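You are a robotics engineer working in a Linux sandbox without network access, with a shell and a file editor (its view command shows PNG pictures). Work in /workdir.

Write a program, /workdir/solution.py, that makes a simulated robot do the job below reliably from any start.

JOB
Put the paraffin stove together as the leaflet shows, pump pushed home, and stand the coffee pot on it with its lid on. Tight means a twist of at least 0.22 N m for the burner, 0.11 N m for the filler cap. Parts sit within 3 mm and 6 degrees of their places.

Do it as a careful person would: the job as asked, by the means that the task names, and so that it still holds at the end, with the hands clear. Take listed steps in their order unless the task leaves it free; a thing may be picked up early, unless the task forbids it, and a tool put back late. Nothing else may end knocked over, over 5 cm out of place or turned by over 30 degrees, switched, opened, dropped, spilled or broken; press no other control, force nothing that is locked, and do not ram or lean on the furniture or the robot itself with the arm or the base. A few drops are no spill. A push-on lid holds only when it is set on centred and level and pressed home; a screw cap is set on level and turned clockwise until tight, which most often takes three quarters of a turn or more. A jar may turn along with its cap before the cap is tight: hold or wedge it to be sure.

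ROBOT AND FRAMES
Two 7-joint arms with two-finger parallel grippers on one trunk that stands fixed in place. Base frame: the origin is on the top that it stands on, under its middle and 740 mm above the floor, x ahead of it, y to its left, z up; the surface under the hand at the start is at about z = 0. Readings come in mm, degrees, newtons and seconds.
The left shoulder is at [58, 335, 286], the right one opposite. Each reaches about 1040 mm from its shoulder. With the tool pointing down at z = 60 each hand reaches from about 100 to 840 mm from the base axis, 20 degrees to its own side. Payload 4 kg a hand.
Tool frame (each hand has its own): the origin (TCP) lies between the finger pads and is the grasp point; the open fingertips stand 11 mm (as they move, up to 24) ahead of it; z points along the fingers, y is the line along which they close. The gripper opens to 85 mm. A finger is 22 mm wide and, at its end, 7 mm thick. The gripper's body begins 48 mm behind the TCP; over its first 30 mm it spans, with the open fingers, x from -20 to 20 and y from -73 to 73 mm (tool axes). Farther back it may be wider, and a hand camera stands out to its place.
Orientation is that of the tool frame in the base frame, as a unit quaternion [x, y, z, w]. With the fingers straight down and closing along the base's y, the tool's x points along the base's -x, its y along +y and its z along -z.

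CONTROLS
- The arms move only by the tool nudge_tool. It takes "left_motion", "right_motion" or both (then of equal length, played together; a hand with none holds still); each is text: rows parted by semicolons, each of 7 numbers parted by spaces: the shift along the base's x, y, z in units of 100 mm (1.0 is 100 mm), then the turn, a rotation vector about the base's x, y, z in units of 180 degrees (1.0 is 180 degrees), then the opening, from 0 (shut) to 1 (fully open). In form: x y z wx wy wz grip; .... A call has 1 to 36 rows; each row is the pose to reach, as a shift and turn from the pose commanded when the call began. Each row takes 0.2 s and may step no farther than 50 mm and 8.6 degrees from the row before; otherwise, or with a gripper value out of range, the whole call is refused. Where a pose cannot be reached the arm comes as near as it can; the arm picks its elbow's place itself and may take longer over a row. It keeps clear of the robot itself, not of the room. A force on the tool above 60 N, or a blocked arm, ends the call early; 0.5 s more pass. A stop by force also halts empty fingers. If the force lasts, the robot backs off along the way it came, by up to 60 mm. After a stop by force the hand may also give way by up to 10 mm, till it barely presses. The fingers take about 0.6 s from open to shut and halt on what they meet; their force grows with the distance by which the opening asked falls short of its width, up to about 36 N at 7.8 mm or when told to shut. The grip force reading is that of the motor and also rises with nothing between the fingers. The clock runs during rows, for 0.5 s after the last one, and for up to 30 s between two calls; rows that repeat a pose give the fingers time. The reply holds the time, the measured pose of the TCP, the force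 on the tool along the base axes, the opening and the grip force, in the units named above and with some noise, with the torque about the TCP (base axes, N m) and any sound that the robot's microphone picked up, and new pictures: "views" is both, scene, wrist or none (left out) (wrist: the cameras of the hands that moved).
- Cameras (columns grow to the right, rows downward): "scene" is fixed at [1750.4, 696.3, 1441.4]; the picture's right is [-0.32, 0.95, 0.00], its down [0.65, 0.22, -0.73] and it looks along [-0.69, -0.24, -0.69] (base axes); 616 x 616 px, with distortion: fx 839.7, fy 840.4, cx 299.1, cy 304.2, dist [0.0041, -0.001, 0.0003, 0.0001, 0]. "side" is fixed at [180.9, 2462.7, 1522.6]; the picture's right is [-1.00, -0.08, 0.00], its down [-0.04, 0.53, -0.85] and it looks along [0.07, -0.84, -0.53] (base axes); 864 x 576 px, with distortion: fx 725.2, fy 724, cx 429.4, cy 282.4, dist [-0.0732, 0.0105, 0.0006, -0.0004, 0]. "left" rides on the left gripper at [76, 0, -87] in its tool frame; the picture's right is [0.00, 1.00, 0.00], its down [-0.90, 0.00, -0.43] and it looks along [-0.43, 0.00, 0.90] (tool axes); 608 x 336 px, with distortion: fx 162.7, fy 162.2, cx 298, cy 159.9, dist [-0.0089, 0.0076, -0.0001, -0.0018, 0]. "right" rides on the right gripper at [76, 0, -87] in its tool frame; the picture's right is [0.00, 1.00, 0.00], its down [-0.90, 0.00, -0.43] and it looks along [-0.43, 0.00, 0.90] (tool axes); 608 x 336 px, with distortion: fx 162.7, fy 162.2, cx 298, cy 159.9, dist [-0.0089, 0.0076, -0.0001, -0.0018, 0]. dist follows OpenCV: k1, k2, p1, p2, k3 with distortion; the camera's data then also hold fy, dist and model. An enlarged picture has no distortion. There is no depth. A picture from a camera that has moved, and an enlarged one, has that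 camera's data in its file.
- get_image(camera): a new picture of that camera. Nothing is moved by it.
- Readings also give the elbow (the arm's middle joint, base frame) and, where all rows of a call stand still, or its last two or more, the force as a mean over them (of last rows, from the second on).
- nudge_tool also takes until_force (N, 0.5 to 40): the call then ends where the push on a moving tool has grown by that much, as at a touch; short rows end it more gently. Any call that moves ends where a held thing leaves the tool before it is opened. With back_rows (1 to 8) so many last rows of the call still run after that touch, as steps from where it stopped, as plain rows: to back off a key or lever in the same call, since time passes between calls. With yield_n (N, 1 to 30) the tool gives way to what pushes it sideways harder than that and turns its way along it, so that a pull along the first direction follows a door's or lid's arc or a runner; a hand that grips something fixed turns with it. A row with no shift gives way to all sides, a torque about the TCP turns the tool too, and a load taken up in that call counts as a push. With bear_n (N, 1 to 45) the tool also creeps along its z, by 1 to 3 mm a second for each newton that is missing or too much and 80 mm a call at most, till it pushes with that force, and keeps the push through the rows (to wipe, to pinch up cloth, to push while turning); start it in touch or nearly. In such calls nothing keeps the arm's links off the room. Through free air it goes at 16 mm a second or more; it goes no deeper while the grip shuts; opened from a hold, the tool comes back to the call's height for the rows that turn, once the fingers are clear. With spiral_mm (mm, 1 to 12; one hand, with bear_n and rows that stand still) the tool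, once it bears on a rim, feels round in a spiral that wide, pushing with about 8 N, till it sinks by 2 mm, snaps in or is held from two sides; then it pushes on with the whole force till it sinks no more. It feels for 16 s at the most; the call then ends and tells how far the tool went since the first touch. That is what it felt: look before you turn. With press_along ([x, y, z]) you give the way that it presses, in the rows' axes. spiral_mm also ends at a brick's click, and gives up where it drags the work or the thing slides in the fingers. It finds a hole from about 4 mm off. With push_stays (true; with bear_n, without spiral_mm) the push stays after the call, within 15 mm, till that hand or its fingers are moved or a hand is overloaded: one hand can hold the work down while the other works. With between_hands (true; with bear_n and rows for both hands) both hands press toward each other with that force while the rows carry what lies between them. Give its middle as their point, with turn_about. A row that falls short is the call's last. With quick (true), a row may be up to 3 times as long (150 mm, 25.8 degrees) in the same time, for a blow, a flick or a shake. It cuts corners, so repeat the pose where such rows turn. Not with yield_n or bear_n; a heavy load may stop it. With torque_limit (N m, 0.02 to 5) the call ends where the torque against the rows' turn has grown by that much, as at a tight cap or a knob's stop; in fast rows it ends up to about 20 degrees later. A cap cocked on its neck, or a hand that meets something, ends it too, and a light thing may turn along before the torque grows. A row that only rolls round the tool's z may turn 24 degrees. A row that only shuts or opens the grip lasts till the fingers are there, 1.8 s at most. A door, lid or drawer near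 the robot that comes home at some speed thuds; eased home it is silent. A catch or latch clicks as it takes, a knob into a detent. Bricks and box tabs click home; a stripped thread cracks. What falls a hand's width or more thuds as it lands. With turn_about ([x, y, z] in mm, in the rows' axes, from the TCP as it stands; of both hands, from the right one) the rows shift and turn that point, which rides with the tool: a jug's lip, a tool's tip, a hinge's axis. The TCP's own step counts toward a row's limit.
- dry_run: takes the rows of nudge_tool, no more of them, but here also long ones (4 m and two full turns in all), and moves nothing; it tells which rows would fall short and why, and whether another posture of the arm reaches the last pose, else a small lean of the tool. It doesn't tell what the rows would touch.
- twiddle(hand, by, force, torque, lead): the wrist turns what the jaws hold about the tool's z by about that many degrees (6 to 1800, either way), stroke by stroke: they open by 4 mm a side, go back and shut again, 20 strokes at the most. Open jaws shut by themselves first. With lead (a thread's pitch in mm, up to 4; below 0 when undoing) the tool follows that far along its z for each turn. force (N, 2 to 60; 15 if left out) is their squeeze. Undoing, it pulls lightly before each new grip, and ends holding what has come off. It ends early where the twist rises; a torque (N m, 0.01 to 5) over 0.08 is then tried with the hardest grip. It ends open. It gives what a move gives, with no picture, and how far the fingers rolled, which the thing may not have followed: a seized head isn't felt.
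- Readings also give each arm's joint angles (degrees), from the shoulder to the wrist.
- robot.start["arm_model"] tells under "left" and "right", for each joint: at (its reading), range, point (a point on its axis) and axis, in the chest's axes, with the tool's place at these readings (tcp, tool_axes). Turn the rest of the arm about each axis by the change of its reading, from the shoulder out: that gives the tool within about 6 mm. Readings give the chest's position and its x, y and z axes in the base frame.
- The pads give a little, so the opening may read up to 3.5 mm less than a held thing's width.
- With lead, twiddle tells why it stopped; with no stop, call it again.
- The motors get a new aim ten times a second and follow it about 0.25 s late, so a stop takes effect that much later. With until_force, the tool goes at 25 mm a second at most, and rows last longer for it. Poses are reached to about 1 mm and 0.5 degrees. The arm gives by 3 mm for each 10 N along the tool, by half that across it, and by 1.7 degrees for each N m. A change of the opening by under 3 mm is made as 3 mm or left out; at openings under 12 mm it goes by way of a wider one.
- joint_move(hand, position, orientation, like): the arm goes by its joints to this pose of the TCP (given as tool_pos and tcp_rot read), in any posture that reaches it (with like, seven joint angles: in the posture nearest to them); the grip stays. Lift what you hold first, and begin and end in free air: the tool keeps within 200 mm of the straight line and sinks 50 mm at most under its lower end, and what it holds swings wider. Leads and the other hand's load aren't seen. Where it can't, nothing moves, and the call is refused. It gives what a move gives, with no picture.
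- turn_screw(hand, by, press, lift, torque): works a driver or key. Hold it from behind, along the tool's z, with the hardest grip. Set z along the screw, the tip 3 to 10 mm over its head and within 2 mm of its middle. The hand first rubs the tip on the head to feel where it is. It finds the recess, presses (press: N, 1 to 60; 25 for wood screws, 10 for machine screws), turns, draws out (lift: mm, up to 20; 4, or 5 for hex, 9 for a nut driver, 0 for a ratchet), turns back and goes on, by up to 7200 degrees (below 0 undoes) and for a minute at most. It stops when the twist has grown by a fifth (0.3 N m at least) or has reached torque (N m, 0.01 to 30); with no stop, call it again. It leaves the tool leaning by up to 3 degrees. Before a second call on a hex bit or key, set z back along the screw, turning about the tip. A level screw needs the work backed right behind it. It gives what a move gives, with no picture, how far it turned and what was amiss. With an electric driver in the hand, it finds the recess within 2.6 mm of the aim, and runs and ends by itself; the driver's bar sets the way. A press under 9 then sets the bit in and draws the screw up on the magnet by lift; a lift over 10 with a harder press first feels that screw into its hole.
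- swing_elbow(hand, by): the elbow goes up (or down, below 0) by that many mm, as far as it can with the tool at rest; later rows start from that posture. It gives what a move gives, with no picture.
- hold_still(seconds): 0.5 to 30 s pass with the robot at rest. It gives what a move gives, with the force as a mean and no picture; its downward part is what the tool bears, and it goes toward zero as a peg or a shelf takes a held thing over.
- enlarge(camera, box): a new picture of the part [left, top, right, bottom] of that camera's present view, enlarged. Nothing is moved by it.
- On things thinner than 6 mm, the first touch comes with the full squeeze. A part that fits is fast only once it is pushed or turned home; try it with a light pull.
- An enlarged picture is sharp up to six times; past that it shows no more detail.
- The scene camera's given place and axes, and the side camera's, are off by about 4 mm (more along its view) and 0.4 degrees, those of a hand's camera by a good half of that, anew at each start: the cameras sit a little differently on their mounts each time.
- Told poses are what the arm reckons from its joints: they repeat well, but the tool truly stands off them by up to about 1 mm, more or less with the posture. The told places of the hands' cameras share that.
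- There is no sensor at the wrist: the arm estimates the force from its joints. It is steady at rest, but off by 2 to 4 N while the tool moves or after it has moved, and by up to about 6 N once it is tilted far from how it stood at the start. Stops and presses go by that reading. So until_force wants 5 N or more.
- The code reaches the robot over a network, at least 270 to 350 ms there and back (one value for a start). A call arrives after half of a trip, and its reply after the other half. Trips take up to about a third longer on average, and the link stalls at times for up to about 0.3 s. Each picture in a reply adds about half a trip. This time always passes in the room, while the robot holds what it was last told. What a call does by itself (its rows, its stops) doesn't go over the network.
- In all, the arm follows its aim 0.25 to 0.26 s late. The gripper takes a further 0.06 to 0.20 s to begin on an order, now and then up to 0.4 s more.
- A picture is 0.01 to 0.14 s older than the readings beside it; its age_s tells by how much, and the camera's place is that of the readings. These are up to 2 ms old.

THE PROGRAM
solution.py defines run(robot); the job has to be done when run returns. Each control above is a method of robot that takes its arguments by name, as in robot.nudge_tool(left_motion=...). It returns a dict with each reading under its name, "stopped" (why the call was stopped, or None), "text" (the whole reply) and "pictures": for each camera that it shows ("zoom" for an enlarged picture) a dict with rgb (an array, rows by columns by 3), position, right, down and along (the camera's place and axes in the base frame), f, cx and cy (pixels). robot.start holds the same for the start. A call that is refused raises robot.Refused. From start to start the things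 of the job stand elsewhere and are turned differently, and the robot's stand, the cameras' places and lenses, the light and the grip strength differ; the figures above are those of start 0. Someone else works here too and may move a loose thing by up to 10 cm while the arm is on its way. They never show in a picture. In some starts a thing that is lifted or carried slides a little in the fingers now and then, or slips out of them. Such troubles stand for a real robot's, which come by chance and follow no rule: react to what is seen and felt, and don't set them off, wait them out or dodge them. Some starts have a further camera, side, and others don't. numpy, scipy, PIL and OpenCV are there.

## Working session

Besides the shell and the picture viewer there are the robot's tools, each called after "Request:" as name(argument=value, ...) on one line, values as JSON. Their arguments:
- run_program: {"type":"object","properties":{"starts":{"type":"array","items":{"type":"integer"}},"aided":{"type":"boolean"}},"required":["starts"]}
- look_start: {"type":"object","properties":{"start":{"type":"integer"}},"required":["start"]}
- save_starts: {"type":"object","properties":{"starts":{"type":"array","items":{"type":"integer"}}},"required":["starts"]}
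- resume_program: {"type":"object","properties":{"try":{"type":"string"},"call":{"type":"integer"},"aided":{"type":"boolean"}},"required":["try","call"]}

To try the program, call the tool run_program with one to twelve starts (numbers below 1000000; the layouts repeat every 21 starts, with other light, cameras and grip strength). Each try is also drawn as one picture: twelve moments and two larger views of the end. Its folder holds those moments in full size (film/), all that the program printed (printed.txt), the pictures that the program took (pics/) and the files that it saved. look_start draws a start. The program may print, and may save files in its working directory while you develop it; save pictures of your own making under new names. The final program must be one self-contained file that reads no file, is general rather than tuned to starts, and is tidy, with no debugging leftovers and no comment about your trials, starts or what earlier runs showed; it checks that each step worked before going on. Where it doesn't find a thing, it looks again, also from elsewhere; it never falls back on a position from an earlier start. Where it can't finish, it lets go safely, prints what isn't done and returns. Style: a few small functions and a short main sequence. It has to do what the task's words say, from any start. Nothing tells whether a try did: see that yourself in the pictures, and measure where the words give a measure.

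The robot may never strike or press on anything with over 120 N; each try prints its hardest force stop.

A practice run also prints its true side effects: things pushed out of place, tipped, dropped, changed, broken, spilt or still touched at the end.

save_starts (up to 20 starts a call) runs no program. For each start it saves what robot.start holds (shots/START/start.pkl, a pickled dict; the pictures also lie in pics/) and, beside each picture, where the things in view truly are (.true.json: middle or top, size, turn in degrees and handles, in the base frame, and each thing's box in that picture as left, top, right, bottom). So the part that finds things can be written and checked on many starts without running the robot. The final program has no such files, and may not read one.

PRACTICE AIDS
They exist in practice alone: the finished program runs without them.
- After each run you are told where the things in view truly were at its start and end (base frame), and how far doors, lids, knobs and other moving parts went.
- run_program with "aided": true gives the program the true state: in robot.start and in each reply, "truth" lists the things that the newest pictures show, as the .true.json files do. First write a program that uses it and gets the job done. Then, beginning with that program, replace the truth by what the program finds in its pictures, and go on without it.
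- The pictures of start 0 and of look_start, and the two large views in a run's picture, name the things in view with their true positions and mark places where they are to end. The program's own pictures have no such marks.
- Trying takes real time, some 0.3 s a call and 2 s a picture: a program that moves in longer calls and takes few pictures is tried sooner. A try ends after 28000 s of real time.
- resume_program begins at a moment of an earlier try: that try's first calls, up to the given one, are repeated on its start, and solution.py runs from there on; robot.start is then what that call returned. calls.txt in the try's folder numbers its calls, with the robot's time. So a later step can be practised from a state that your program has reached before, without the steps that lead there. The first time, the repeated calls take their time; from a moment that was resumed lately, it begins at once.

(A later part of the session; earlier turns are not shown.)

```bash
cd /workdir; cat dev/manip.py; cat dev/main.py
```

```text
# ---------------------------------------------------------------- taking and placing

def close_on(hand, thing, tool, grasp):
    """From close by, goes on to the grasp and shuts the fingers."""
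    hand.settle(tool @ shift(z=-NEAR))
    hand.move(tool, 5, until_force=12)
    arrived = apart(hand.pose, tool)[0] < 4.5
    if arrived:
        hand.set_grip(0)
    if not arrived or abs(hand.opening - grasp.width) > min(3, 0.5 + grasp.width / 3):
        let_go(hand)
        thing.lost = hand.other.held is not thing
        raise hand.snagged(tool, f"missed the {thing.kind}")


def pick(hand, thing, grasp, tool, lifts):
    """Takes the thing, keeping it in view as the hand comes near, and lifts it by those shifts.
    The grasp counts as a snag until it has held through the lift."""
    thing.pose = tool @ inv(grasp.pose)
    hand.other.park()
    hand.set_grip(FULL)
    hand.travel(tool @ shift(z=-HOVER))
    for _ in range(4):
        if not recheck(hand.cell, thing, [hand.zoom(thing.corners, 18)]):
            raise thing.missed()
        near = thing.pose @ grasp.pose @ shift(z=-NEAR)
        if apart(tool, near)[1] > 30:
            thing.rest_at(thing.pose)
            raise Failed(f"the {thing.kind} lies the other way round")
        if apart(hand.pose, near)[0] < 2.5:
            break
        hand.set_grip(grasp.gape)
        hand.settle(near)
    thing.rest = thing.pose
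    close_on(hand, thing, thing.pose @ grasp.pose, grasp)
    hand.hold(thing, grasp)
    hand.snags.append(hand.posture)
    for lift in lifts:
        hand.settle(frame(lift) @ hand.aim, 10)
    hand.snags.pop()


def let_go(hand):
    hand.held = None
    hand.set_grip(hand.gape)
    hand.move(hand.aim @ shift(z=-HOVER), 15)


def draw(thing, hand, grasp, tool, move):
    """Slides the thing along the table, and finds how far it has swung round the fingers."""
    pick(hand, thing, grasp, tool, [])
    hand.move(frame(move) @ hand.aim, 10)
    pivot, swings = frame(hand.pose[:3, 3]), product(turns(Z, 90, 1.5), grid(10, 10))
    let_go(hand)
    thing.rest_at(frame(thing.pose[:3, 3] * [1, 1, 0], thing.rest[:3, :3]))
    if locate(hand.cell, thing, [hand.zoom(thing.corners, 60)], thing.pose, swings, (3, 3, 0, 0, 0, 3), pivot) < FOUND:
        raise thing.missed()
    thing.rest_at(thing.pose)


def push(thing, hand, tool, move):
    """Pushes the thing along the table with shut fingers; it is then to be looked for."""
    hand.other.park()
    hand.set_grip(0)
    hand.travel(tool @ shift(z=-HOVER))
    hand.settle(tool @ shift(z=-NEAR))
    if not hand.move(tool, 5, until_force=12):
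        hand.move(frame(move + PUSH_GAP * unit(move)) @ tool, 4, until_force=15)
    thing.rest_at(frame(unit(move) * max(0, (hand.pose - tool)[:3, 3] @ unit(move) - PUSH_GAP)) @ thing.pose)
    thing.lost, thing.dropped = True, thing.kind not in WEIGHTS
    hand.move(frame(-5 * unit(move)) @ hand.pose, 5)
    hand.move(hand.aim @ shift(z=-HOVER), 15)


def hand_over(taker, costs):
    """Takes what the other hand holds, by a grasp that costs little later on."""
    giver, thing = taker.other, taker.other.held
    grasp, pose = meeting(taker, costs)
    taker.park()
    giver.travel(pose @ inv(giver.in_hand))
    taker.set_grip(grasp.gape)
    taker.travel(thing.pose @ grasp.pose @ shift(z=-HOVER))
    look_in_hand(giver, [hand.zoom(thing.corners, 15) for hand in (giver, taker)])
    close_on(taker, thing, thing.pose @ grasp.pose, grasp)
    taker.hold(thing, grasp)
    let_go(giver)


def tool_for(hand, spot):
    """The tool's pose with the held thing on that spot, or None where the hand can't put it there."""
    (cost,), (tool,) = grasp_costs(hand, hand.held, shift(z=3) @ spot, grasp_now(hand), lifting, hand.cell.obstacles())
    return shift(z=-3) @ tool if np.isfinite(cost) else None


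def set_down(hand, spot):
    """Puts the held thing on the table."""
    thing, tool = hand.held, tool_for(hand, spot)
    if tool is None:
        raise Failed(f"the {thing.kind} can't be put down as planned")
    spot = tool @ hand.in_hand
    hand.travel(shift(z=60) @ tool)
    hand.settle(shift(z=35) @ tool)
    look_in_hand(hand, [hand.zoom(thing.corners, 15)])
    hand.settle(shift(z=30) @ spot @ inv(hand.in_hand))
    hand.move(shift(z=-3) @ spot @ inv(hand.in_hand), 2, until_force=6)
    let_go(hand)
    thing.rest_at(spot)


def on_stove(cell, pose):
    return bool(norm((pose - cell.the("tank").pose)[:2, 3]) < 110 and pose[2, 3] > 15)


def put_aside(hand):
    """Sets the held thing back, or on the table wherever there is room; at worst just as it hangs in the fingers."""
    thing, hanging = hand.held, DOWN @ hand.in_hand
    hanging[2, 3] += max(fingertip(hand.width), -apply(hanging, thing.shape.corners)[:, 2].min())
    hand.other.park()
    if not on_stove(hand.cell, thing.rest) and tool_for(hand, thing.rest) is not None:
        return set_down(hand, thing.rest)
    for rest in (thing.next_rest, *thing.tumbles, hanging):
        for spot in free_spots(hand.cell, thing, rest, 40):
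            if tool_for(hand, spot) is not None:
                set_down(hand, spot)
                if rest is hanging:
                    thing.lost = thing.dropped = True
                    raise Failed(f"the {thing.kind} had to be put down as it hung in the fingers")
                return
    raise Failed(f"there is no room to put the {thing.kind} down")


def started(cell, step):
    """Whether a part that is pushed or screwed in is some way in already, so that it must not be lifted."""
    off = inv(cell.the(step.base).pose @ step.seat) @ cell.the(step.kind).pose
    return bool(step.holds) and norm(off[:2, 3]) < 5 and abs(off[2, 3]) < min(20, step.entry - 6) and tilt(off) < 8


def way_out(cell, step):
    """The shifts that lift the step's part clear; one that hangs in the mouth of its seat is drawn out first."""
    goal = cell.the(step.base).pose @ step.seat
    *aside, out = apply(inv(goal), cell.the(step.kind).pose[:3, 3])
    hanging = step.kind == "pump" and norm(aside) < 10 and out < step.entry + 5
    return [] if started(cell, step) else [(step.entry + 10 - out) * goal[:3, 2]] * int(hanging) + [60 * Z]


def back_off(cell, step):
    """Takes the hands clear after something went wrong; a held part stays in its hand."""
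    goal = cell.the(step.base).pose @ step.seat
    for hand in sorted(cell.hands, key=lambda hand: not hand.held):
        hand.aim = hand.pose
        if hand.duty in ("parked", "watching") or hand.pose[2, 3] > 300:
            continue
        with suppress(Failed):
            if hand.held and not started(cell, step):
                near = norm((hand.held.pose - goal)[:3, 3]) < step.entry + 20
                hand.move(frame((step.entry + 20) * goal[:3, 2] if near else 30 * Z) @ hand.pose, 5)
            else:
                let_go(hand)


def look_before_seat(hand, step, goal, busy=None):
    """Finds the held part and its base anew; a part that can't be made out is put down, to be taken afresh."""
    if not look_in_hand(hand, watch(hand, hand.held, hand.cell.the(step.base), apply(goal, step.entry * Z), busy)):
        put_aside(hand)
        raise Failed(f"the {step.kind} could not be made out in the fingers")


def bring(hand, step, seat):
    """Carries the held part to just before its seat."""
    goal = hand.cell.the(step.base).pose @ seat
    tool = goal @ inv(hand.in_hand)
    hand.other.park()
    hand.travel(hover(step, goal) @ tool)
    busy = hand.body_points(hand.pose, tool, tool @ shift(z=-HOVER))
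    look_before_seat(hand, step, goal, busy)


def line_up(hand, step, seat):
    """Moves the part before its seat, and looks, until it is in line with it. Gives the tool's pose at the seat."""
    base = hand.cell.the(step.base)
    for _ in range(4):
        goal = base.pose @ seat
        tool = goal @ inv(hand.in_hand)
        hand.settle(hover(step, goal, 0) @ tool)
        look_before_seat(hand, step, goal)
        distance, angle = apart(tool, base.pose @ seat @ inv(hand.in_hand))
        if distance < 2.5 and angle < 1.5:
            break
    return base.pose @ seat @ inv(hand.in_hand)


def steady(hand, base, hold):
    """Takes hold of the tank."""
    tool = base.pose @ hold.pose
    hand.set_grip(hold.gape)
    hand.travel(tool @ shift(z=-HOVER))
    close_on(hand, base, tool, hold)
    hand.duty = "holding"


def shortfall(hand, tool, way):
    return (hand.pose[:3, 3] - tool[:3, 3]) @ way


def lower(hand, step, tool, way):
    """Sets the part on its seat; where it meets an edge, it is tried a little to each side.
    Gives the tool's pose at the seat."""
    for aside in (0 * X, *2 * SPINS[::4, :3, 0]):
        aim = frame(aside) @ tool
        hand.settle(frame((step.entry + 3) * way) @ aim)
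        hand.move(frame(-step.past * way) @ aim, 2, until_force=9)
        log("   lowered", round(shortfall(hand, aim, way), 2))  # dev
        if shortfall(hand, aim, way) <= step.slack:
            return aim
        hand.move(frame((step.entry + 3) * way) @ aim, 5)
    raise Failed(f"the {step.kind} didn't go in")


def insert(hand, step, tool, way):
    """Puts the pump's leather into the tube. Gives the tool's pose at the seat."""
    hand.settle(frame((step.entry + 3) * way) @ tool)
    hand.move(frame((step.entry - 20) * way) @ tool, 3, until_force=9)
    return tool


def push_home(hand, step, tool, way):
    """Pushes the pump in, step by step, until the hands have come as close together as it takes."""
    holder = hand.other.pose
    hand.move(frame(12 * way) @ tool, 3, until_force=20)
    if shortfall(hand, tool, way) > 25:
        raise Failed("the pump didn't go in")
    for _ in range(20):
        short = shortfall(hand, tool, way) - shortfall(hand.other, holder, way)
        force = hand.read("contact_force") @ way
        log("   push", round(short, 1), round(force, 1))  # dev
        if force > 48 or (short < 1 and force > 12):
            break
        hand.move(frame(-3 * way) @ hand.aim, 2)
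    hand.move(frame(max(0, force) / 1.4 * way) @ hand.aim, 3)


def screw(hand, step, tool, way):
    """Starts the thread with the part as it is held, then takes it squarely and turns it until it is tight.
    Where the fingers go on slipping round it, less of a margin over the twist that it needs has to do."""
    thing = hand.held
    axis, start = frame((tool @ hand.in_hand)[:3, 3]), hand.aim
    if shortfall(hand, tool, way) > 2.5:
        poses = [shift(z=-0.2 * i) @ axis @ turn(Z, -8 * i) @ inv(axis) @ start for i in range(1, 12)]
        hand.play(poses, torque_limit=0.6)
    square = thing.variants(tool @ hand.in_hand) @ GRASPS[thing.kind][0].pose
    square = min(square, key=lambda pose: apart(pose, tool)[1])
    height, hand.held, stops = max(0, shortfall(hand, tool, way)), None, 0
    hand.set_grip(hand.width + 12)
    for torque in step.torque * np.interp(range(30), (15, 22), (1, 0.75)):
        hand.settle(shift(z=height) @ square)
        stopped = hand.command("twiddle", hand=hand.side, by=120, lead=1.5, torque=float(torque), force=20)
        log("   twiddled", round(height, 2), hand.posture[6].round(), stopped)  # dev
        height, stops = max(0, height - 0.5), stops + ("twist" in str(stopped))
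        if stops == 2:
            break
    else:
        raise Failed(f"the {thing.kind} doesn't come tight")
    hand.aim = hand.pose


def lean_in(hand, step, tool, way):
    """Leans a leg inward as far as its socket lets it, so that it won't give under the ring and the pot."""
    pivot = tool @ hand.in_hand @ shift(z=step.entry / 2)
    hand.move(pivot @ turn(Y, -1.4) @ inv(pivot) @ tool)


def sits(hand, thing, step, limit=2.5):
    """Whether the part is seen in its place, no more than limit mm to the side."""
    cell, base = hand.cell, hand.cell.the(step.base)
    views = watch(hand, thing, base, apply(base.pose @ step.seat, step.entry * Z))
    goal = base.pose @ step.seat
    moves = grid(6, 6, 14) if step.kind != "pump" else grid(14, 14, 4)
    thing.lost = not locate(cell, thing, views, goal, moves, FREE, frame(apply(goal, thing.shape.middle)))
    off = inv(goal) @ thing.pose
    *aside, out = apply(off, thing.shape.middle) - thing.shape.middle
    angle = np.degrees(np.arccos(min(1, off[2, 2]))) if thing.shape.symmetric else apart(off, np.eye(4))[1]
    log(f"== {thing.kind} off {norm(aside):.1f} (limit {limit:.1f}) z {out:.1f} mm {angle:.1f} deg", show(off), 'world', (thing.middle - apply(goal, thing.shape.middle)).round(1), 'base', show(base.pose))  # dev
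    in_place = not thing.lost and norm(aside) < limit and abs(out) < 2.8 and angle < min(5, 2 * limit + 0.3)
    thing.level, thing.dropped = thing.pose[2, 3], thing.lost or (thing.dropped and not in_place)
    if not thing.lost and step.loose and tilt(thing.pose) < 2:
        thing.rest_at(frame(thing.middle) @ turn(Z, heading(thing.pose)) @ frame(-thing.shape.middle))
        if thing.shape.symmetric and norm(aside) < 6 and abs(out) < 2.8:
            thing.offset = (thing.pose - goal)[:3, 3] * [1, 1, 0]
    return in_place


def centre(hand, step):
    """Sets a loose part that was lifted off the stove back where the same camera saw it, less its offset."""
    thing = hand.held
    goal = frame(-thing.offset) @ thing.rest
    hand.travel(hover(step, goal, 10) @ goal @ inv(hand.in_hand))
    look_in_hand(hand, [hand.zoom(thing.corners, 15)])
    lower(hand, step, goal @ inv(hand.in_hand), Z)
    let_go(hand)
    thing.rest_at(goal)


def install(hand, step):
    """Fits the part that the hand holds; any but a loose one is checked and becomes part of its base."""
    cell, thing, base = hand.cell, hand.held, hand.cell.the(step.base)
    if thing.offset is not None:
        return centre(hand, step)
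    (_, tool, hold), = seat_costs(hand, thing, step, grasp_now(hand))
    seat = inv(base.pose) @ tool @ hand.in_hand
    if not started(cell, step):
        bring(hand, step, seat)
        tool = step.enter(hand, step, line_up(hand, step, seat), (base.pose @ seat)[:3, 2])
    if hold:
        steady(hand.other, base, hold)
    if step.finish:
        step.finish(hand, step, tool, (base.pose @ seat)[:3, 2])
    let_go(hand)
    thing.rest_at(base.pose @ seat)
    if hold:
        let_go(hand.other)
    if not step.loose:
        if not sits(hand, thing, step):
            raise Failed(f"the {thing.kind} doesn't sit in its place")
        if step.kind == "leg":
            base.shape = base.shape.carrying(thing.shape, inv(base.pose) @ thing.pose)
        else:
            base.shape = base.shape.joined(thing.shape, step.seat)
        cell.things.remove(thing)
# ---------------------------------------------------------------- the job

# A part goes to its seat on its base along the seat's z, of which the last "entry" mm lie in or on the base.
# It may stop "slack" mm short when it is first set on, and is aimed "past" mm beyond. "holds" are the other hand's
# grasps on the tank meanwhile. A "loose" part has nothing to hold it in place; it is centred to that many mm.
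Step = namedtuple("Step", "kind base seat entry slack past enter finish holds torque loose",
                  defaults=(2, 2, lower, None, (), 0, 0))
ANY_HOLD = socket_holds(*SOCKETS)
STEPS = [
    Step("pump", "tank", TUBE @ shift(z=27), 67, enter=insert, finish=push_home, holds=socket_holds(SOCKETS[1])),
    Step("filler cap", "tank", FILLER_STUD @ shift(z=78), 10, 7.5, finish=screw, holds=ANY_HOLD, torque=0.2),
    Step("spirit cup", "tank", shift(z=90), 14, 5),
    Step("burner", "tank", shift(z=93), 11, 8, finish=screw, holds=ANY_HOLD, torque=0.35),
    Step("small cap", "tank", shift(z=137), 14, 6, past=8),
    Step("large cap", "tank", shift(z=137), 22, 6, past=8),
    *(Step("leg", "tank", socket @ shift(z=20), 38, 6, past=6, finish=lean_in) for socket in SOCKETS),
    Step("ring", "tank", shift(z=176), 9, 5, past=0.5, loose=1.4),
    Step("pot", "tank", shift(z=186), 3, 8, past=0.5, loose=1.7),
    Step("lid", "pot", shift(z=81.5), 11, 5, past=1.5, loose=2.5),
]
TRIES = 15


def carry_out(thing, plan, grasp, tool, lifts=(60 * Z,)):
    pick(plan.hand, thing, grasp, tool, lifts)
    while plan.after:
        plan = plan.after
        hand_over(plan.hand, plan.cost)
    if plan.spot is not None:
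        set_down(plan.hand, plan.spot)


def fetch(cell, thing, step):
    """Gets the part into a hand that can fit it. Gives that hand."""
    for _ in range(8):
        for hand in cell.hands:
            if hand.held is thing:
                if np.isfinite(fit_costs(cell, thing, step, grasp_now(hand))[hand][0]):
                    return hand
                put_aside(hand)
        if slide := choose_slide(cell, thing):
            draw(thing, *slide)
        elif choice := choose(cell, thing, step):
            carry_out(thing, *choice, way_out(cell, step))
        else:
            if shove := choose_push(cell, thing):
                push(*shove)
            thing.lost = True
            raise Failed(f"neither hand can take the {thing.kind} to its place")
    raise Failed(f"the {thing.kind} can't be got hold of in the right way")


def make_room(cell):
    """Moves the tank where both hands can't work well on it as it stands."""
    for hand in cell.hands:
        if hand.held:
            put_aside(hand)
    if choice := choose_stand(cell, STEPS):
        carry_out(cell.the("tank"), *choice)


def review(cell):
    """Looks from two sides at the loose parts on the stove.
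    From the first that is off centre on, they count as not fitted."""
    steps = [step for step in STEPS[:cell.fitted] if step.loose]
    if not steps or any(hand.held for hand in cell.hands):
        return
    log("###### review")  # dev
    ring = cell.the("ring")
    for hand in by_handiness(cell, ring):
        hand.other.park()
        if hand.go_see(ring.middle, 280, 50, (), cell.things):
            break
    for number, step in enumerate(steps, cell.fitted - len(steps)):
        thing = cell.the(step.kind)
        limit = min(2.9, (step.loose if step is steps[-1] else 2.2) + 0.15 * thing.refits)
        centred = sits(hand, thing, step, limit)
        if not centred or (step.kind == "pot" and norm((thing.pose - ring.pose)[:2, 3]) > max(2.5, limit)):
            cell.fitted, thing.refits = number, thing.refits + 1
            raise Failed(f"the {step.kind} is not seen in the middle of its place")


def uncover(cell):
    """Takes the later parts off the stove again where an earlier one has to be set right."""
    for thing in [cell.the(step.kind) for step in STEPS[:cell.fitted:-1] if step.loose]:
        if on_stove(cell, thing.pose) and not any(hand.held for hand in cell.hands):
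            choice = best_plan(thing, pick_costs(cell, thing, thing.pose), [Plan(0, hand) for hand in cell.hands])
            if not choice:
                thing.lost = True
                raise Failed(f"neither hand can take the {thing.kind} off the stove")
            carry_out(thing, *choice)
        for hand in cell.hands:
            if hand.held is thing:
                put_aside(hand)


def assemble(cell):
    """Fits the parts that are still to be fitted."""
    review(cell)
    uncover(cell)
    for step in STEPS[cell.fitted:]:
        log("######", step.kind)  # dev
        install(fetch(cell, cell.the(step.kind), step), step)
        cell.fitted += 1
        review(cell)


def persist(cell, action):
    """Tries the action until it works; after each failure the hands draw back and whatever is missing is looked for."""
    failures = Counter()
    while failures[cell.fitted] < TRIES:
        try:
            find_lost(cell)
            return action(cell)
        except Failed as trouble:
            print(f"Trying again: {trouble}.")
            log("!!!! FAILED", trouble)  # dev
            failures[cell.fitted] += 1
            back_off(cell, STEPS[min(cell.fitted, len(STEPS) - 1)])
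    raise Hopeless(f"{TRIES} tries failed")


def clear_hands(cell):
    for hand in 3 * cell.hands:
        with suppress(Failed):
            if hand.held:
                put_aside(hand)
            hand.park()


def run(robot):
    robot = begin(robot)  # dev
    cell = Cell(robot)
    try:
        survey(cell)
        persist(cell, make_room)
        persist(cell, assemble)
        print("The stove is put together and the pot stands on it with its lid on.")
    except (Failed, Hopeless) as trouble:
        left = ", ".join(step.kind for step in STEPS[cell.fitted:])
        print(f"Stopped: {trouble}.", f"Not fitted: {left}." if left else "The last check is not done.")
    clear_hands(cell)
    log("cpu", round(time.process_time() - robot.t0))  # dev
```

```bash
cd /workdir; awk '/#27[0-9] /{f=1} f' runs/040_start354/log.txt | cut -c1-230 | head -70
```

```text
#270 t=None enlarge {'camera': 'left', 'box': [199, 103, 391, 209]} 
   located pump 0.52 [615.19 523.42   6.68] ypr [11.83 86.54 -4.22] moved [0.18 0.51 0.17] ypr [-0.28  0.37  0.35] [0.52 0.52 0.32 0.26]
#271 t=759.0 nudge_tool  L p=[665.9, 537.5, 99.6] F=[-1.8, 0.3, 2.6] T=[0.03, -0.27, 0.25] w=28.0 g=0.0 
#272 t=760.0 nudge_tool  L p=[667.9, 544.5, 73.8] F=[1.8, 2.9, 1.9] T=[-0.32, 0.29, 0.13] w=28.3 g=0.0 
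#273 t=761.1 nudge_tool  L p=[664.2, 544.1, 69.3] F=[-0.6, 1.0, -0.1] T=[-0.16, -0.07, 0.19] w=28.3 g=0.0 
#274 t=762.2 nudge_tool  L p=[666.1, 544.8, 71.4] F=[-0.4, 2.1, 1.3] T=[-0.33, 0.06, 0.04] w=28.3 g=0.1 
#275 t=None enlarge {'camera': 'left', 'box': [186, 106, 404, 226]} 
   located pump 0.52 [614.96 523.3    6.25] ypr [-41.52  83.04 -57.33] moved [ 0.56  0.29 -0.32] ypr [-0.27  0.11  0.38] [0.52 0.52 0.27 0.27]
#276 t=764.0 nudge_tool  L p=[666.2, 544.7, 71.9] F=[0.1, 1.6, 2.4] T=[-0.14, 0.07, 0.02] w=28.3 g=0.1 
#277 t=766.6 nudge_tool {'until_force': 12} L p=[670.1, 540.9, 29.7] F=[0.4, 2.0, 0.8] T=[-0.2, 0.1, 0.21] w=28.3 g=0.1 
#278 t=768.0 nudge_tool  L p=[669.9, 541.4, 29.6] F=[0.2, 1.1, 1.7] T=[-0.05, 0.1, 0.24] w=22.8 g=22.7 
#0 T pump plunger 660 537 10 86 0
#279 t=769.7 nudge_tool  L p=[669.9, 541.4, 29.6] F=[0.3, 1.0, 1.5] T=[-0.04, 0.1, 0.23] w=27.6 g=0.0 
#0 T pump plunger 660 538 10 86 0
#280 t=771.7 nudge_tool  L p=[664.1, 546.5, 100.6] F=[0.0, 2.3, 1.5] T=[-0.18, 0.15, 0.12] w=27.6 g=0.0 
!!!! FAILED the left hand missed the pump
#281 t=773.5 nudge_tool  L p=[657.7, 552.1, 168.8] F=[-1.4, 0.7, -0.1] T=[-0.11, -0.19, 0.11] w=27.6 g=0.0 
#282 t=775.4 joint_move  L p=[639.8, 536.5, 162.5] F=[0.6, 1.2, -0.5] T=[-0.15, 0.16, 0.16] w=27.6 g=0.1 q=[-19, 53, 0, 50, 2, 82, 19] 
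#283 t=None enlarge {'camera': 'left', 'box': [176, 44, 403, 169]} 
#284 t=780.2 joint_move  L p=[646.2, 480.1, 152.3] F=[-0.1, 0.6, -0.4] T=[0.04, 0.02, 0.1] w=27.6 g=0.2 q=[2, 43, 0, 84, 44, 54, 76] 
#285 t=None enlarge {'camera': 'left', 'box': [213, 62, 387, 158]} 
#286 t=785.7 joint_move  L p=[585.7, 534.6, 99.6] F=[0.1, 2.7, 0.9] T=[-0.32, 0.01, 0.22] w=27.6 g=0.0 q=[-19, 49, 0, 70, 5, 66, 4] 
#287 t=790.4 joint_move  L p=[631.6, 587.0, 153.2] F=[-1.7, 2.4, 0.5] T=[-0.17, 0.0, 0.05] w=27.6 g=0.0 q=[-40, 55, 0, 58, -36, 77, -68] 
#288 t=None enlarge {'camera': 'left', 'box': [219, 71, 369, 154]} 
   located pump 0.51 [614.89 524.64   6.72] ypr [21.1  86.76  3.81] moved [0.03 1.31 0.3 ] ypr [ 5.91  0.59 -1.29] [0.34 0.51 0.51 0.51]
###### pump
plan pump left 23.4 grasp 27 first 9.4 [440.   132.12   6.88] ypr [180.   0.  86.]
#289 t=800.5 nudge_tool  L p=[631.5, 586.8, 153.1] F=[-1.5, 2.4, 0.6] T=[-0.17, 0.03, 0.03] w=85.0 g=0.1 
#290 t=804.2 joint_move  L p=[672.6, 518.2, 96.8] F=[0.2, 1.1, 0.8] T=[-0.19, 0.06, 0.02] w=85.0 g=0.1 q=[-10, 54, 1, 61, 17, 63, -15] 
#291 t=None enlarge {'camera': 'left', 'box': [199, 103, 391, 210]} 
   located pump 0.48 [614.52 524.94   6.71] ypr [94.64 74.9  77.09] moved [ 0.14  0.08 -0.31] ypr [-0.26  0.51 -0.03] [0.48 0.48 0.29 0.29]
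#292 t=806.4 nudge_tool  L p=[672.3, 518.3, 96.6] F=[0.5, 1.0, 0.6] T=[-0.18, 0.11, 0.04] w=27.6 g=0.1 
#293 t=807.6 nudge_tool  L p=[672.0, 524.0, 68.2] F=[-1.7, -1.0, 1.0] T=[0.15, -0.2, 0.13] w=27.6 g=0.0 
#294 t=None enlarge {'camera': 'left', 'box': [185, 106, 404, 227]} 
   located pump 0.52 [614.27 524.79   7.16] ypr [95.9  72.77 78.21] moved [-0.36 -0.08 -0.28] ypr [ 0.02  0.4  -0.09] [0.52 0.52 0.3  0.38]
#295 t=809.4 nudge_tool  L p=[672.1, 524.1, 69.1] F=[-2.1, 0.1, -0.5] T=[0.06, -0.34, 0.14] w=27.6 g=0.0 
#296 t=812.0 nudge_tool {'until_force': 12} L p=[671.3, 536.6, 29.5] F=[-0.6, 0.9, 2.1] T=[-0.12, 0.03, 0.14] w=27.6 g=0.1 
#297 t=813.3 nudge_tool  L p=[671.2, 536.5, 29.1] F=[-1.0, 0.7, 1.8] T=[-0.12, 0.0, 0.13] w=22.8 g=23.0 
#0 T pump plunger 659 539 10 86 0
#298 t=814.6 nudge_tool  L p=[671.1, 536.4, 29.1] F=[-1.1, 0.6, 1.7] T=[-0.12, -0.03, 0.12] w=27.6 g=0.1 
#0 T pump plunger 659 538 10 86 0
#299 t=816.5 nudge_tool  L p=[673.2, 515.2, 96.2] F=[-0.6, 0.3, 0.5] T=[-0.01, -0.02, 0.07] w=27.6 g=0.0 
!!!! FAILED the left hand missed the pump
#300 t=818.3 nudge_tool  L p=[674.4, 495.0, 163.1] F=[-2.1, -0.9, 1.3] T=[0.05, -0.22, 0.01] w=27.6 g=0.1 
#301 t=820.7 joint_move  L p=[641.3, 528.8, 162.1] F=[0.8, 1.7, -0.4] T=[-0.17, 0.16, 0.16] w=27.6 g=0.1 q=[-19, 53, 1, 50, -2, 82, -10] 
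#302 t=None enlarge {'camera': 'left', 'box': [187, 44, 416, 170]} 
#303 t=826.0 joint_move  L p=[608.7, 567.7, 151.7] F=[0.6, 2.2, 1.2] T=[-0.15, 0.1, 0.0] w=27.6 g=0.1 q=[-39, 40, 1, 90, -48, 48, -78] 
#304 t=None enlarge {'camera': 'left', 'box': [197, 57, 385, 161]} 
#305 t=831.7 joint_move  L p=[584.9, 484.6, 97.3] F=[1.0, 1.8, -0.7] T=[-0.28, 0.24, 0.09] w=27.6 g=0.1 q=[-19, 45, 0, 79, -4, 58, -4] 
#306 t=836.5 joint_move  L p=[661.2, 480.5, 153.1] F=[-2.9, 1.2, 0.7] T=[-0.21, -0.25, -0.09] w=27.6 g=0.0 q=[2, 50, -1, 68, 39, 69, 71] 
#307 t=None enlarge {'camera': 'left', 'box': [221, 69, 375, 154]} 
   located pump 0.50 [614.74 524.68   6.89] ypr [99.89 66.61 81.58] moved [-0.08 -0.23  0.4 ] ypr [ 6.32  0.63 -0.22] [0.5  0.5  0.5  0.35]
###### pump
plan pump left 23.3 grasp 27 first 9.3 [440.   132.12   6.88] ypr [180.   0.  86.]
#308 t=846.2 nudge_tool  L p=[660.8, 480.7, 152.6] F=[-3.0, 1.2, 0.4] T=[-0.19, -0.25, -0.1] w=85.0 g=0.0 
#309 t=850.7 joint_move  L p=[665.0, 541.0, 99.7] F=[0.6, 0.8, 1.2] T=[-0.05, 0.16, 0.25] w=85.0 g=0.1 q=[-20, 53, 0, 62, 0, 61, 2] 
#310 t=None enlarge {'camera': 'left', 'box': [199, 103, 391, 209]} 
   located pump 0.55 [614.62 524.96   6.64] ypr [14.76 86.57 -2.69] moved [ 0.21  0.05 -0.07] ypr [-0.15  0.4  -0.13] [0.55 0.55 0.34 0.41]
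#311 t=853.0 nudge_tool  L p=[665.1, 540.5, 99.6] F=[0.3, 1.2, 1.5] T=[-0.05, 0.12, 0.21] w=27.6 g=0.0 
#312 t=854.3 nudge_tool  L p=[664.8, 547.8, 71.7] F=[2.4, 3.1, 0.7] T=[-0.4, 0.37, 0.18] w=27.6 g=0.1 
#313 t=None enlarge {'camera': 'left', 'box': [187, 106, 404, 226]} 
   located pump 0.53 [614.34 524.81   6.53] ypr [-40.32  83.35 -57.62] moved [ 0.27  0.26 -0.36] ypr [-0.02  0.3   0.3 ] [0.53 0.53 0.37 0.29]
#314 t=856.1 nudge_tool  L p=[664.9, 547.6, 71.9] F=[-1.0, 1.4, 0.3] T=[-0.16, -0.05, 0.22] w=27.6 g=0.1 
#315 t=858.9 nudge_tool {'until_force': 12} L p=[668.6, 543.5, 29.7] F=[0.3, 0.9, 2.2] T=[-0.14, 0.03, 0.18] w=27.6 g=0.1 
#316 t=860.1 nudge_tool  L p=[668.8, 543.7, 30.2] F=[0.0, 0.6, 2.6] T=[-0.1, 0.01, 0.19] w=22.8 g=23.2 
#0 T pump plunger 659 539 10 86 0
#317 t=861.4 nudge_tool  L p=[668.8, 543.8, 30.1] F=[0.0, 0.5, 2.3] T=[-0.08, 0.01, 0.19] w=27.6 g=0.1 
#318 t=863.3 nudge_tool  L p=[661.5, 549.1, 99.4] F=[0.1, 1.8, -0.4] T=[-0.27, 0.1, 0.22] w=27.6 g=0.1 
!!!! FAILED the left hand missed the pump
#319 t=865.1 nudge_tool  L p=[655.2, 554.8, 169.1] F=[-1.0, 1.0, 1.5] T=[-0.19, -0.02, 0.15] w=27.6 g=0.2 
```

```bash
cd /workdir; cat dev/parts.py; grep -n "snag" dev/*.py | grep -v "^dev/e"
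```

```text
# ---------------------------------------------------------------- the stove's parts (mm)

SOCKETS = [turn(Z, angle) @ shift(91.1) for angle in (60, 180, 300)]
FILLER_STUD = shift(-24, -46)
SPINS = np.array([turn(Z, angle) for angle in range(0, 360, 15)])
TUBE = shift(z=38) @ turn(Y, 90)


def tank_shape():
    """The pump's tube points along x."""
    body = lathe((75.3, 5.4), (82.3, 21.1), (82.3, 46.5), (76.4, 60.8), (58, 70), (10, 77), n=48)
    centre = [lathe((8.7, 70), (8.7, 90.3)), lathe((5, 90.3), (5, 102.5), (4, 103.5), n=16)]
    filler = [lathe((11, 65), (11, 77.5)), lathe((5, 77.5), (5, 87), (4, 88), n=16)]
    tube = apply(TUBE, lathe((11.1, 70), (11.1, 94.3)))
    pieces = [body, *centre, *(apply(FILLER_STUD, piece) for piece in filler), tube]
    pieces += [apply(socket, box(-8.3, 8.3, -5.3, 5.3, 2.3, 57.9)) for socket in SOCKETS]
    slots = [apply(socket, oblong(-6.6, 6.6, -3.5, 3.5, 57.9)) for socket in SOCKETS]
    return Shape(pieces, [apply(TUBE, lathe((10, 94.31))), *slots])


def turned_shape(*profiles, rims=(), step=1):
    """A round thing, from the profiles of its pieces and the (radius, height) of further rims."""
    sides = 48 if max(profiles[0])[0] > 50 else 32
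    loops = [lathe(rim)[::1 if rim[1] else -1] for rim in rims]
    return Shape([lathe(*profile, n=sides) for profile in profiles], loops, step, symmetric=True)


def pump_shape():
    """From the leather at the origin along z to the knob."""
    return turned_shape([(6.9, 0), (6.9, 10.4)], [(2.4, 10.4), (2.4, 78.5)], [(4.7, 50.6), (6.9, 56.6), (6.9, 67)],
                        [(11.4, 67), (11.4, 74.5)], [(8.3, 78.5), (9.8, 80), (9.8, 94.5), (8.3, 96)])


def burner_shape():
    """Its head looks much the same either way up."""
    shape = turned_shape([(10.3, 0), (10.3, 15)], [(23.5, 35.7), (23.5, 43.8)], [(23.5, 43.8), (23.5, 50)],
                         [(7, 40), (7, 55.8), (5.6, 58)], rims=[(21.5, 50)])
    shape.flip = shift(z=35.7 + 50) @ turn(X, 180)
    return shape


def leg_shape():
    """The foot is at the origin and the arm points along -x."""
    return Shape([plate([(-4.8, 0), (4.8, 0), (4.8, 164), (-1.9, 164), (-4.8, 159)], 3.8),
                  plate([(-55.9, 148.7), (-55.9, 156.2), (0, 156.2), (0, 145.6)], 3.4),
                  plate([(-11.4, 146.3), (-4.6, 138.8), (0, 150), (-11.4, 150)], 3.0),
                  plate([(-6.8, 156), (-1.9, 163.8), (0, 156)], 3.0)], step=1)


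def pot_shape():
    """The handle points along x."""
    handle = [(44, 0, 77), (87.5, 0, 79.8), (93.4, 0, 44.5), (87.8, 0, 34.5), (58, 0, 24.3)]
    spout = [((-58, 0, 29.8), 9.3), ((-77.9, 0, 49.9), 7.3), ((-83.4, 0, 76.4), 5.3), ((-96.2, 0, 89.2), 4.2)]
    pieces = [lathe((55.6, 0), (61.8, 6.8), (60.2, 40.7), (55.4, 52.3), (40.4, 89), n=48)]
    pieces += [lathe((40.6, 80), (40.6, 91), n=48)] + [rod(a, b, 5.2) for a, b in zip(handle, handle[1:])]
    pieces += [rod(a, b, ra, rb) for (a, ra), (b, rb) in zip(spout, spout[1:])]
    return Shape(pieces)


def lid_shape():
    return turned_shape([(38, 0), (38, 9.5)], [(44.1, 9.5), (44.1, 11), (30, 18), (8, 23)], [(4.5, 20), (4.5, 30)],
                        [(11, 30), (11, 37.9), (7.9, 41)])


def stand_shape():
    sockets = [box(14.5, 34.5, y - 8.5, y + 8.5, 10.3, 44.5) for y in (-50, 0, 50)]
    return Shape([box(-39.7, 39.7, -74.8, 74.8, 0, 10.3), *sockets])


def rest_shape():
    cradle = [box(-3, 3, -8.4, 8.4, 5, 13), box(-3, 3, 8.4, 14.6, 5, 21.5), box(-3, 3, -14.6, -8.4, 5, 21.5)]
    return Shape([box(-50, 50, -20, 20, 0, 5)] + [piece + x * X for piece in cradle for x in (-40.2, 14.2)])


LEG_PLACES = [shift(23.9, y, 18) @ turn(Y, -3) for y in (-50, 0, 50)]
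HOLDERS = {"leg stand": ("leg", LEG_PLACES), "pump rest": ("pump", [shift(-47, 0, 20) @ turn(Y, 90)])}
IN_HOLDERS = [kind for kind, _ in HOLDERS.values()]
ON_THE_TABLE = ["tank", "pot", "ring", "leg stand", "lid", "pump rest", "peg",
                "spirit cup", "large cap", "filler cap", "burner", "small cap"]
CAPS = {"filler cap": 27, "spirit cup": 50.5, "small cap": 22, "large cap": 39.3}
WEIGHTS = {"tank": 5.6, "pot": 3.3}
# The ways in which a thing may come to lie on the table, as rotation vectors (degrees).
TUMBLES = {
    "pump": [86 * X],
    "burner": [a * X for a in (68, 90, 0, 156, 180)],
    "leg": [-71 * Y, 90 * Y, 90 * X, -90 * X],
    "pot": [0 * X, *(a * X + b * Y for a in (-77, 77) for b in (-54, 54)), 180 * X],
    "ring": [a * X for a in (0, 180, 22, 158, 42, 138)],
    "lid": [0 * X, 140 * X, 180 * X],
    **{kind: [0 * X, 90 * X, 180 * X] for kind in CAPS},
}
SHAPES = {
    "tank": tank_shape(),
    "pump": pump_shape(),
    "burner": burner_shape(),
    "leg": leg_shape(),
    "pot": pot_shape(),
    "lid": lid_shape(),
    "filler cap": turned_shape([(13.3, 0), (13.55, 9), (13.55, 17.2), (5, 18)], rims=[(7, 0), (6.7, 0), (6, 0)]),
    "spirit cup": turned_shape([(25.2, 0), (25.2, 13.7)], rims=[(22.3, 13.7), (5.4, 0)]),
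    "small cap": turned_shape([(11, 0), (11, 16)], [(11, 16.8), (11, 19), (10, 20.1)], rims=[(10, 20.11), (8.5, 0)]),
    "large cap": turned_shape([(19.6, 0), (19.6, 22.5), (18, 26.2), (3, 28)], rims=[(16.4, 0)]),
    "ring": turned_shape([(80.3, 0), (80.3, 8), (78.3, 10)], rims=[(36, 10), (36, 0)], step=1.5),
    "peg": turned_shape([(27.2, 0), (27.2, 10.2)], [(4.5, 10.2), (4.5, 22)]),
    "leg stand": stand_shape(),
    "pump rest": rest_shape(),
    "leaflet": Shape([np.vstack([oblong(-210, 210, -97, -95, 0), oblong(-210, 210, 46, 48, 265)])], step=6),
    "leaflet's room": Shape([np.vstack([oblong(-222, 222, -112, -60, 0), oblong(-222, 222, 35, 60, 270)])], step=50),
    "table": Shape([box(-700, 700, -440, 440, -1, 0)], step=15),
}


class Thing:
    """Something on the table or on the stove. It is lost while its pose is only a guess.
    Its offset, where known, is how far it rests to the side of its place on the stove.
    Its lead is the evidence so far that it lies this way round and not the other."""

    def __init__(self, kind, pose=None):
        self.kind, self.shape, self.weight = kind, SHAPES[kind], WEIGHTS.get(kind, 1)
        self.lost, self.dropped, self.refits, self.lead = pose is None, False, 0, 0
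        self.rest_at(self.tumbles[0] if self.lost else pose)

    def rest_at(self, pose):
        self.pose, self.level, self.rest, self.offset = pose, pose[2, 3], pose, None

    def fell(self, obstacles):
        """Takes it to have dropped straight down: back to where it was, or onto whatever is below."""
        if norm((self.pose - self.rest)[:2, 3]) < 15:
            self.pose = self.rest
        else:
            while self.skin[:, 2].min() > 0 and obstacles.query(self.skin)[0].min() > 3:
                self.pose = shift(z=-2) @ self.pose
        self.rest_at(self.pose)
        self.lost = self.dropped = True
        return Failed(f"the {self.kind} slipped out of the fingers")

    def missed(self):
        self.lost = True
        return Failed(f"the {self.kind} is not where it was")

    @property
    def corners(self):
        return apply(self.pose, self.shape.corners)

    @property
    def skin(self):
        """Points on its surface; while it is lost, also where it last rested."""
        return np.vstack([apply(pose, self.shape.skin) for pose in (self.pose, self.rest)[:1 + self.lost]])

    @property
    def middle(self):
        return apply(self.pose, self.shape.middle)

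    @property
    def on_table(self):
        return self.corners[:, 2].min() < 8

    @property
    def tumbles(self):
        """The poses in which it may come to lie on the table, apart from its turn about the vertical."""
        return [self.shape.lying(tip) for tip in TUMBLES.get(self.kind, [0 * X])]

    @property
    def as_it_lay(self):
        return max(self.tumbles, key=lambda rest: rest[2, :3] @ self.rest[2, :3])

    @property
    def next_rest(self):
        """How it is to be put down next: upright if it can stand."""
        return self.as_it_lay if self.kind in IN_HOLDERS else np.eye(4)

    def variants(self, pose):
        """The poses in which the thing is the same as in this one."""
        level = turn(Z, np.degrees(np.arctan2(pose[2, 1], pose[2, 0])) * (tilt(pose) > 20))
        return pose @ level @ SPINS if self.shape.symmetric else pose[None]
dev/manip.py:13:        raise hand.snagged(tool, f"missed the {thing.kind}")
dev/manip.py:18:    The grasp counts as a snag until it has held through the lift."""
dev/manip.py:37:    hand.snags.append(hand.posture)
dev/manip.py:40:    hand.snags.pop()
dev/motion.py:73:        self.trail, self.snags = [], []
dev/motion.py:132:        snags = sum(np.abs(postures - snag).max(1) < 8 for snag in self.snags)
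dev/motion.py:133:        possible = (excess < 0) & (overload < 0) & (snags < 2)
dev/motion.py:134:        return np.where(possible, strain + beyond(excess, -8, 1.5) + 6 * snags, np.inf)
dev/motion.py:136:    def snagged(self, goal, what):
dev/motion.py:137:        self.snags.append(self.inverse(goal[None])[0])
dev/motion.py:291:                raise self.snagged(goal, "was stopped on its way")
dev/motion.py:297:            raise self.snagged(goal, "didn't get where it should")
dev/motion.py:310:            raise self.snagged(pose, "was stopped on its way")
dev/motion.py:326:            raise self.snagged(goal, "found no clear way")
```

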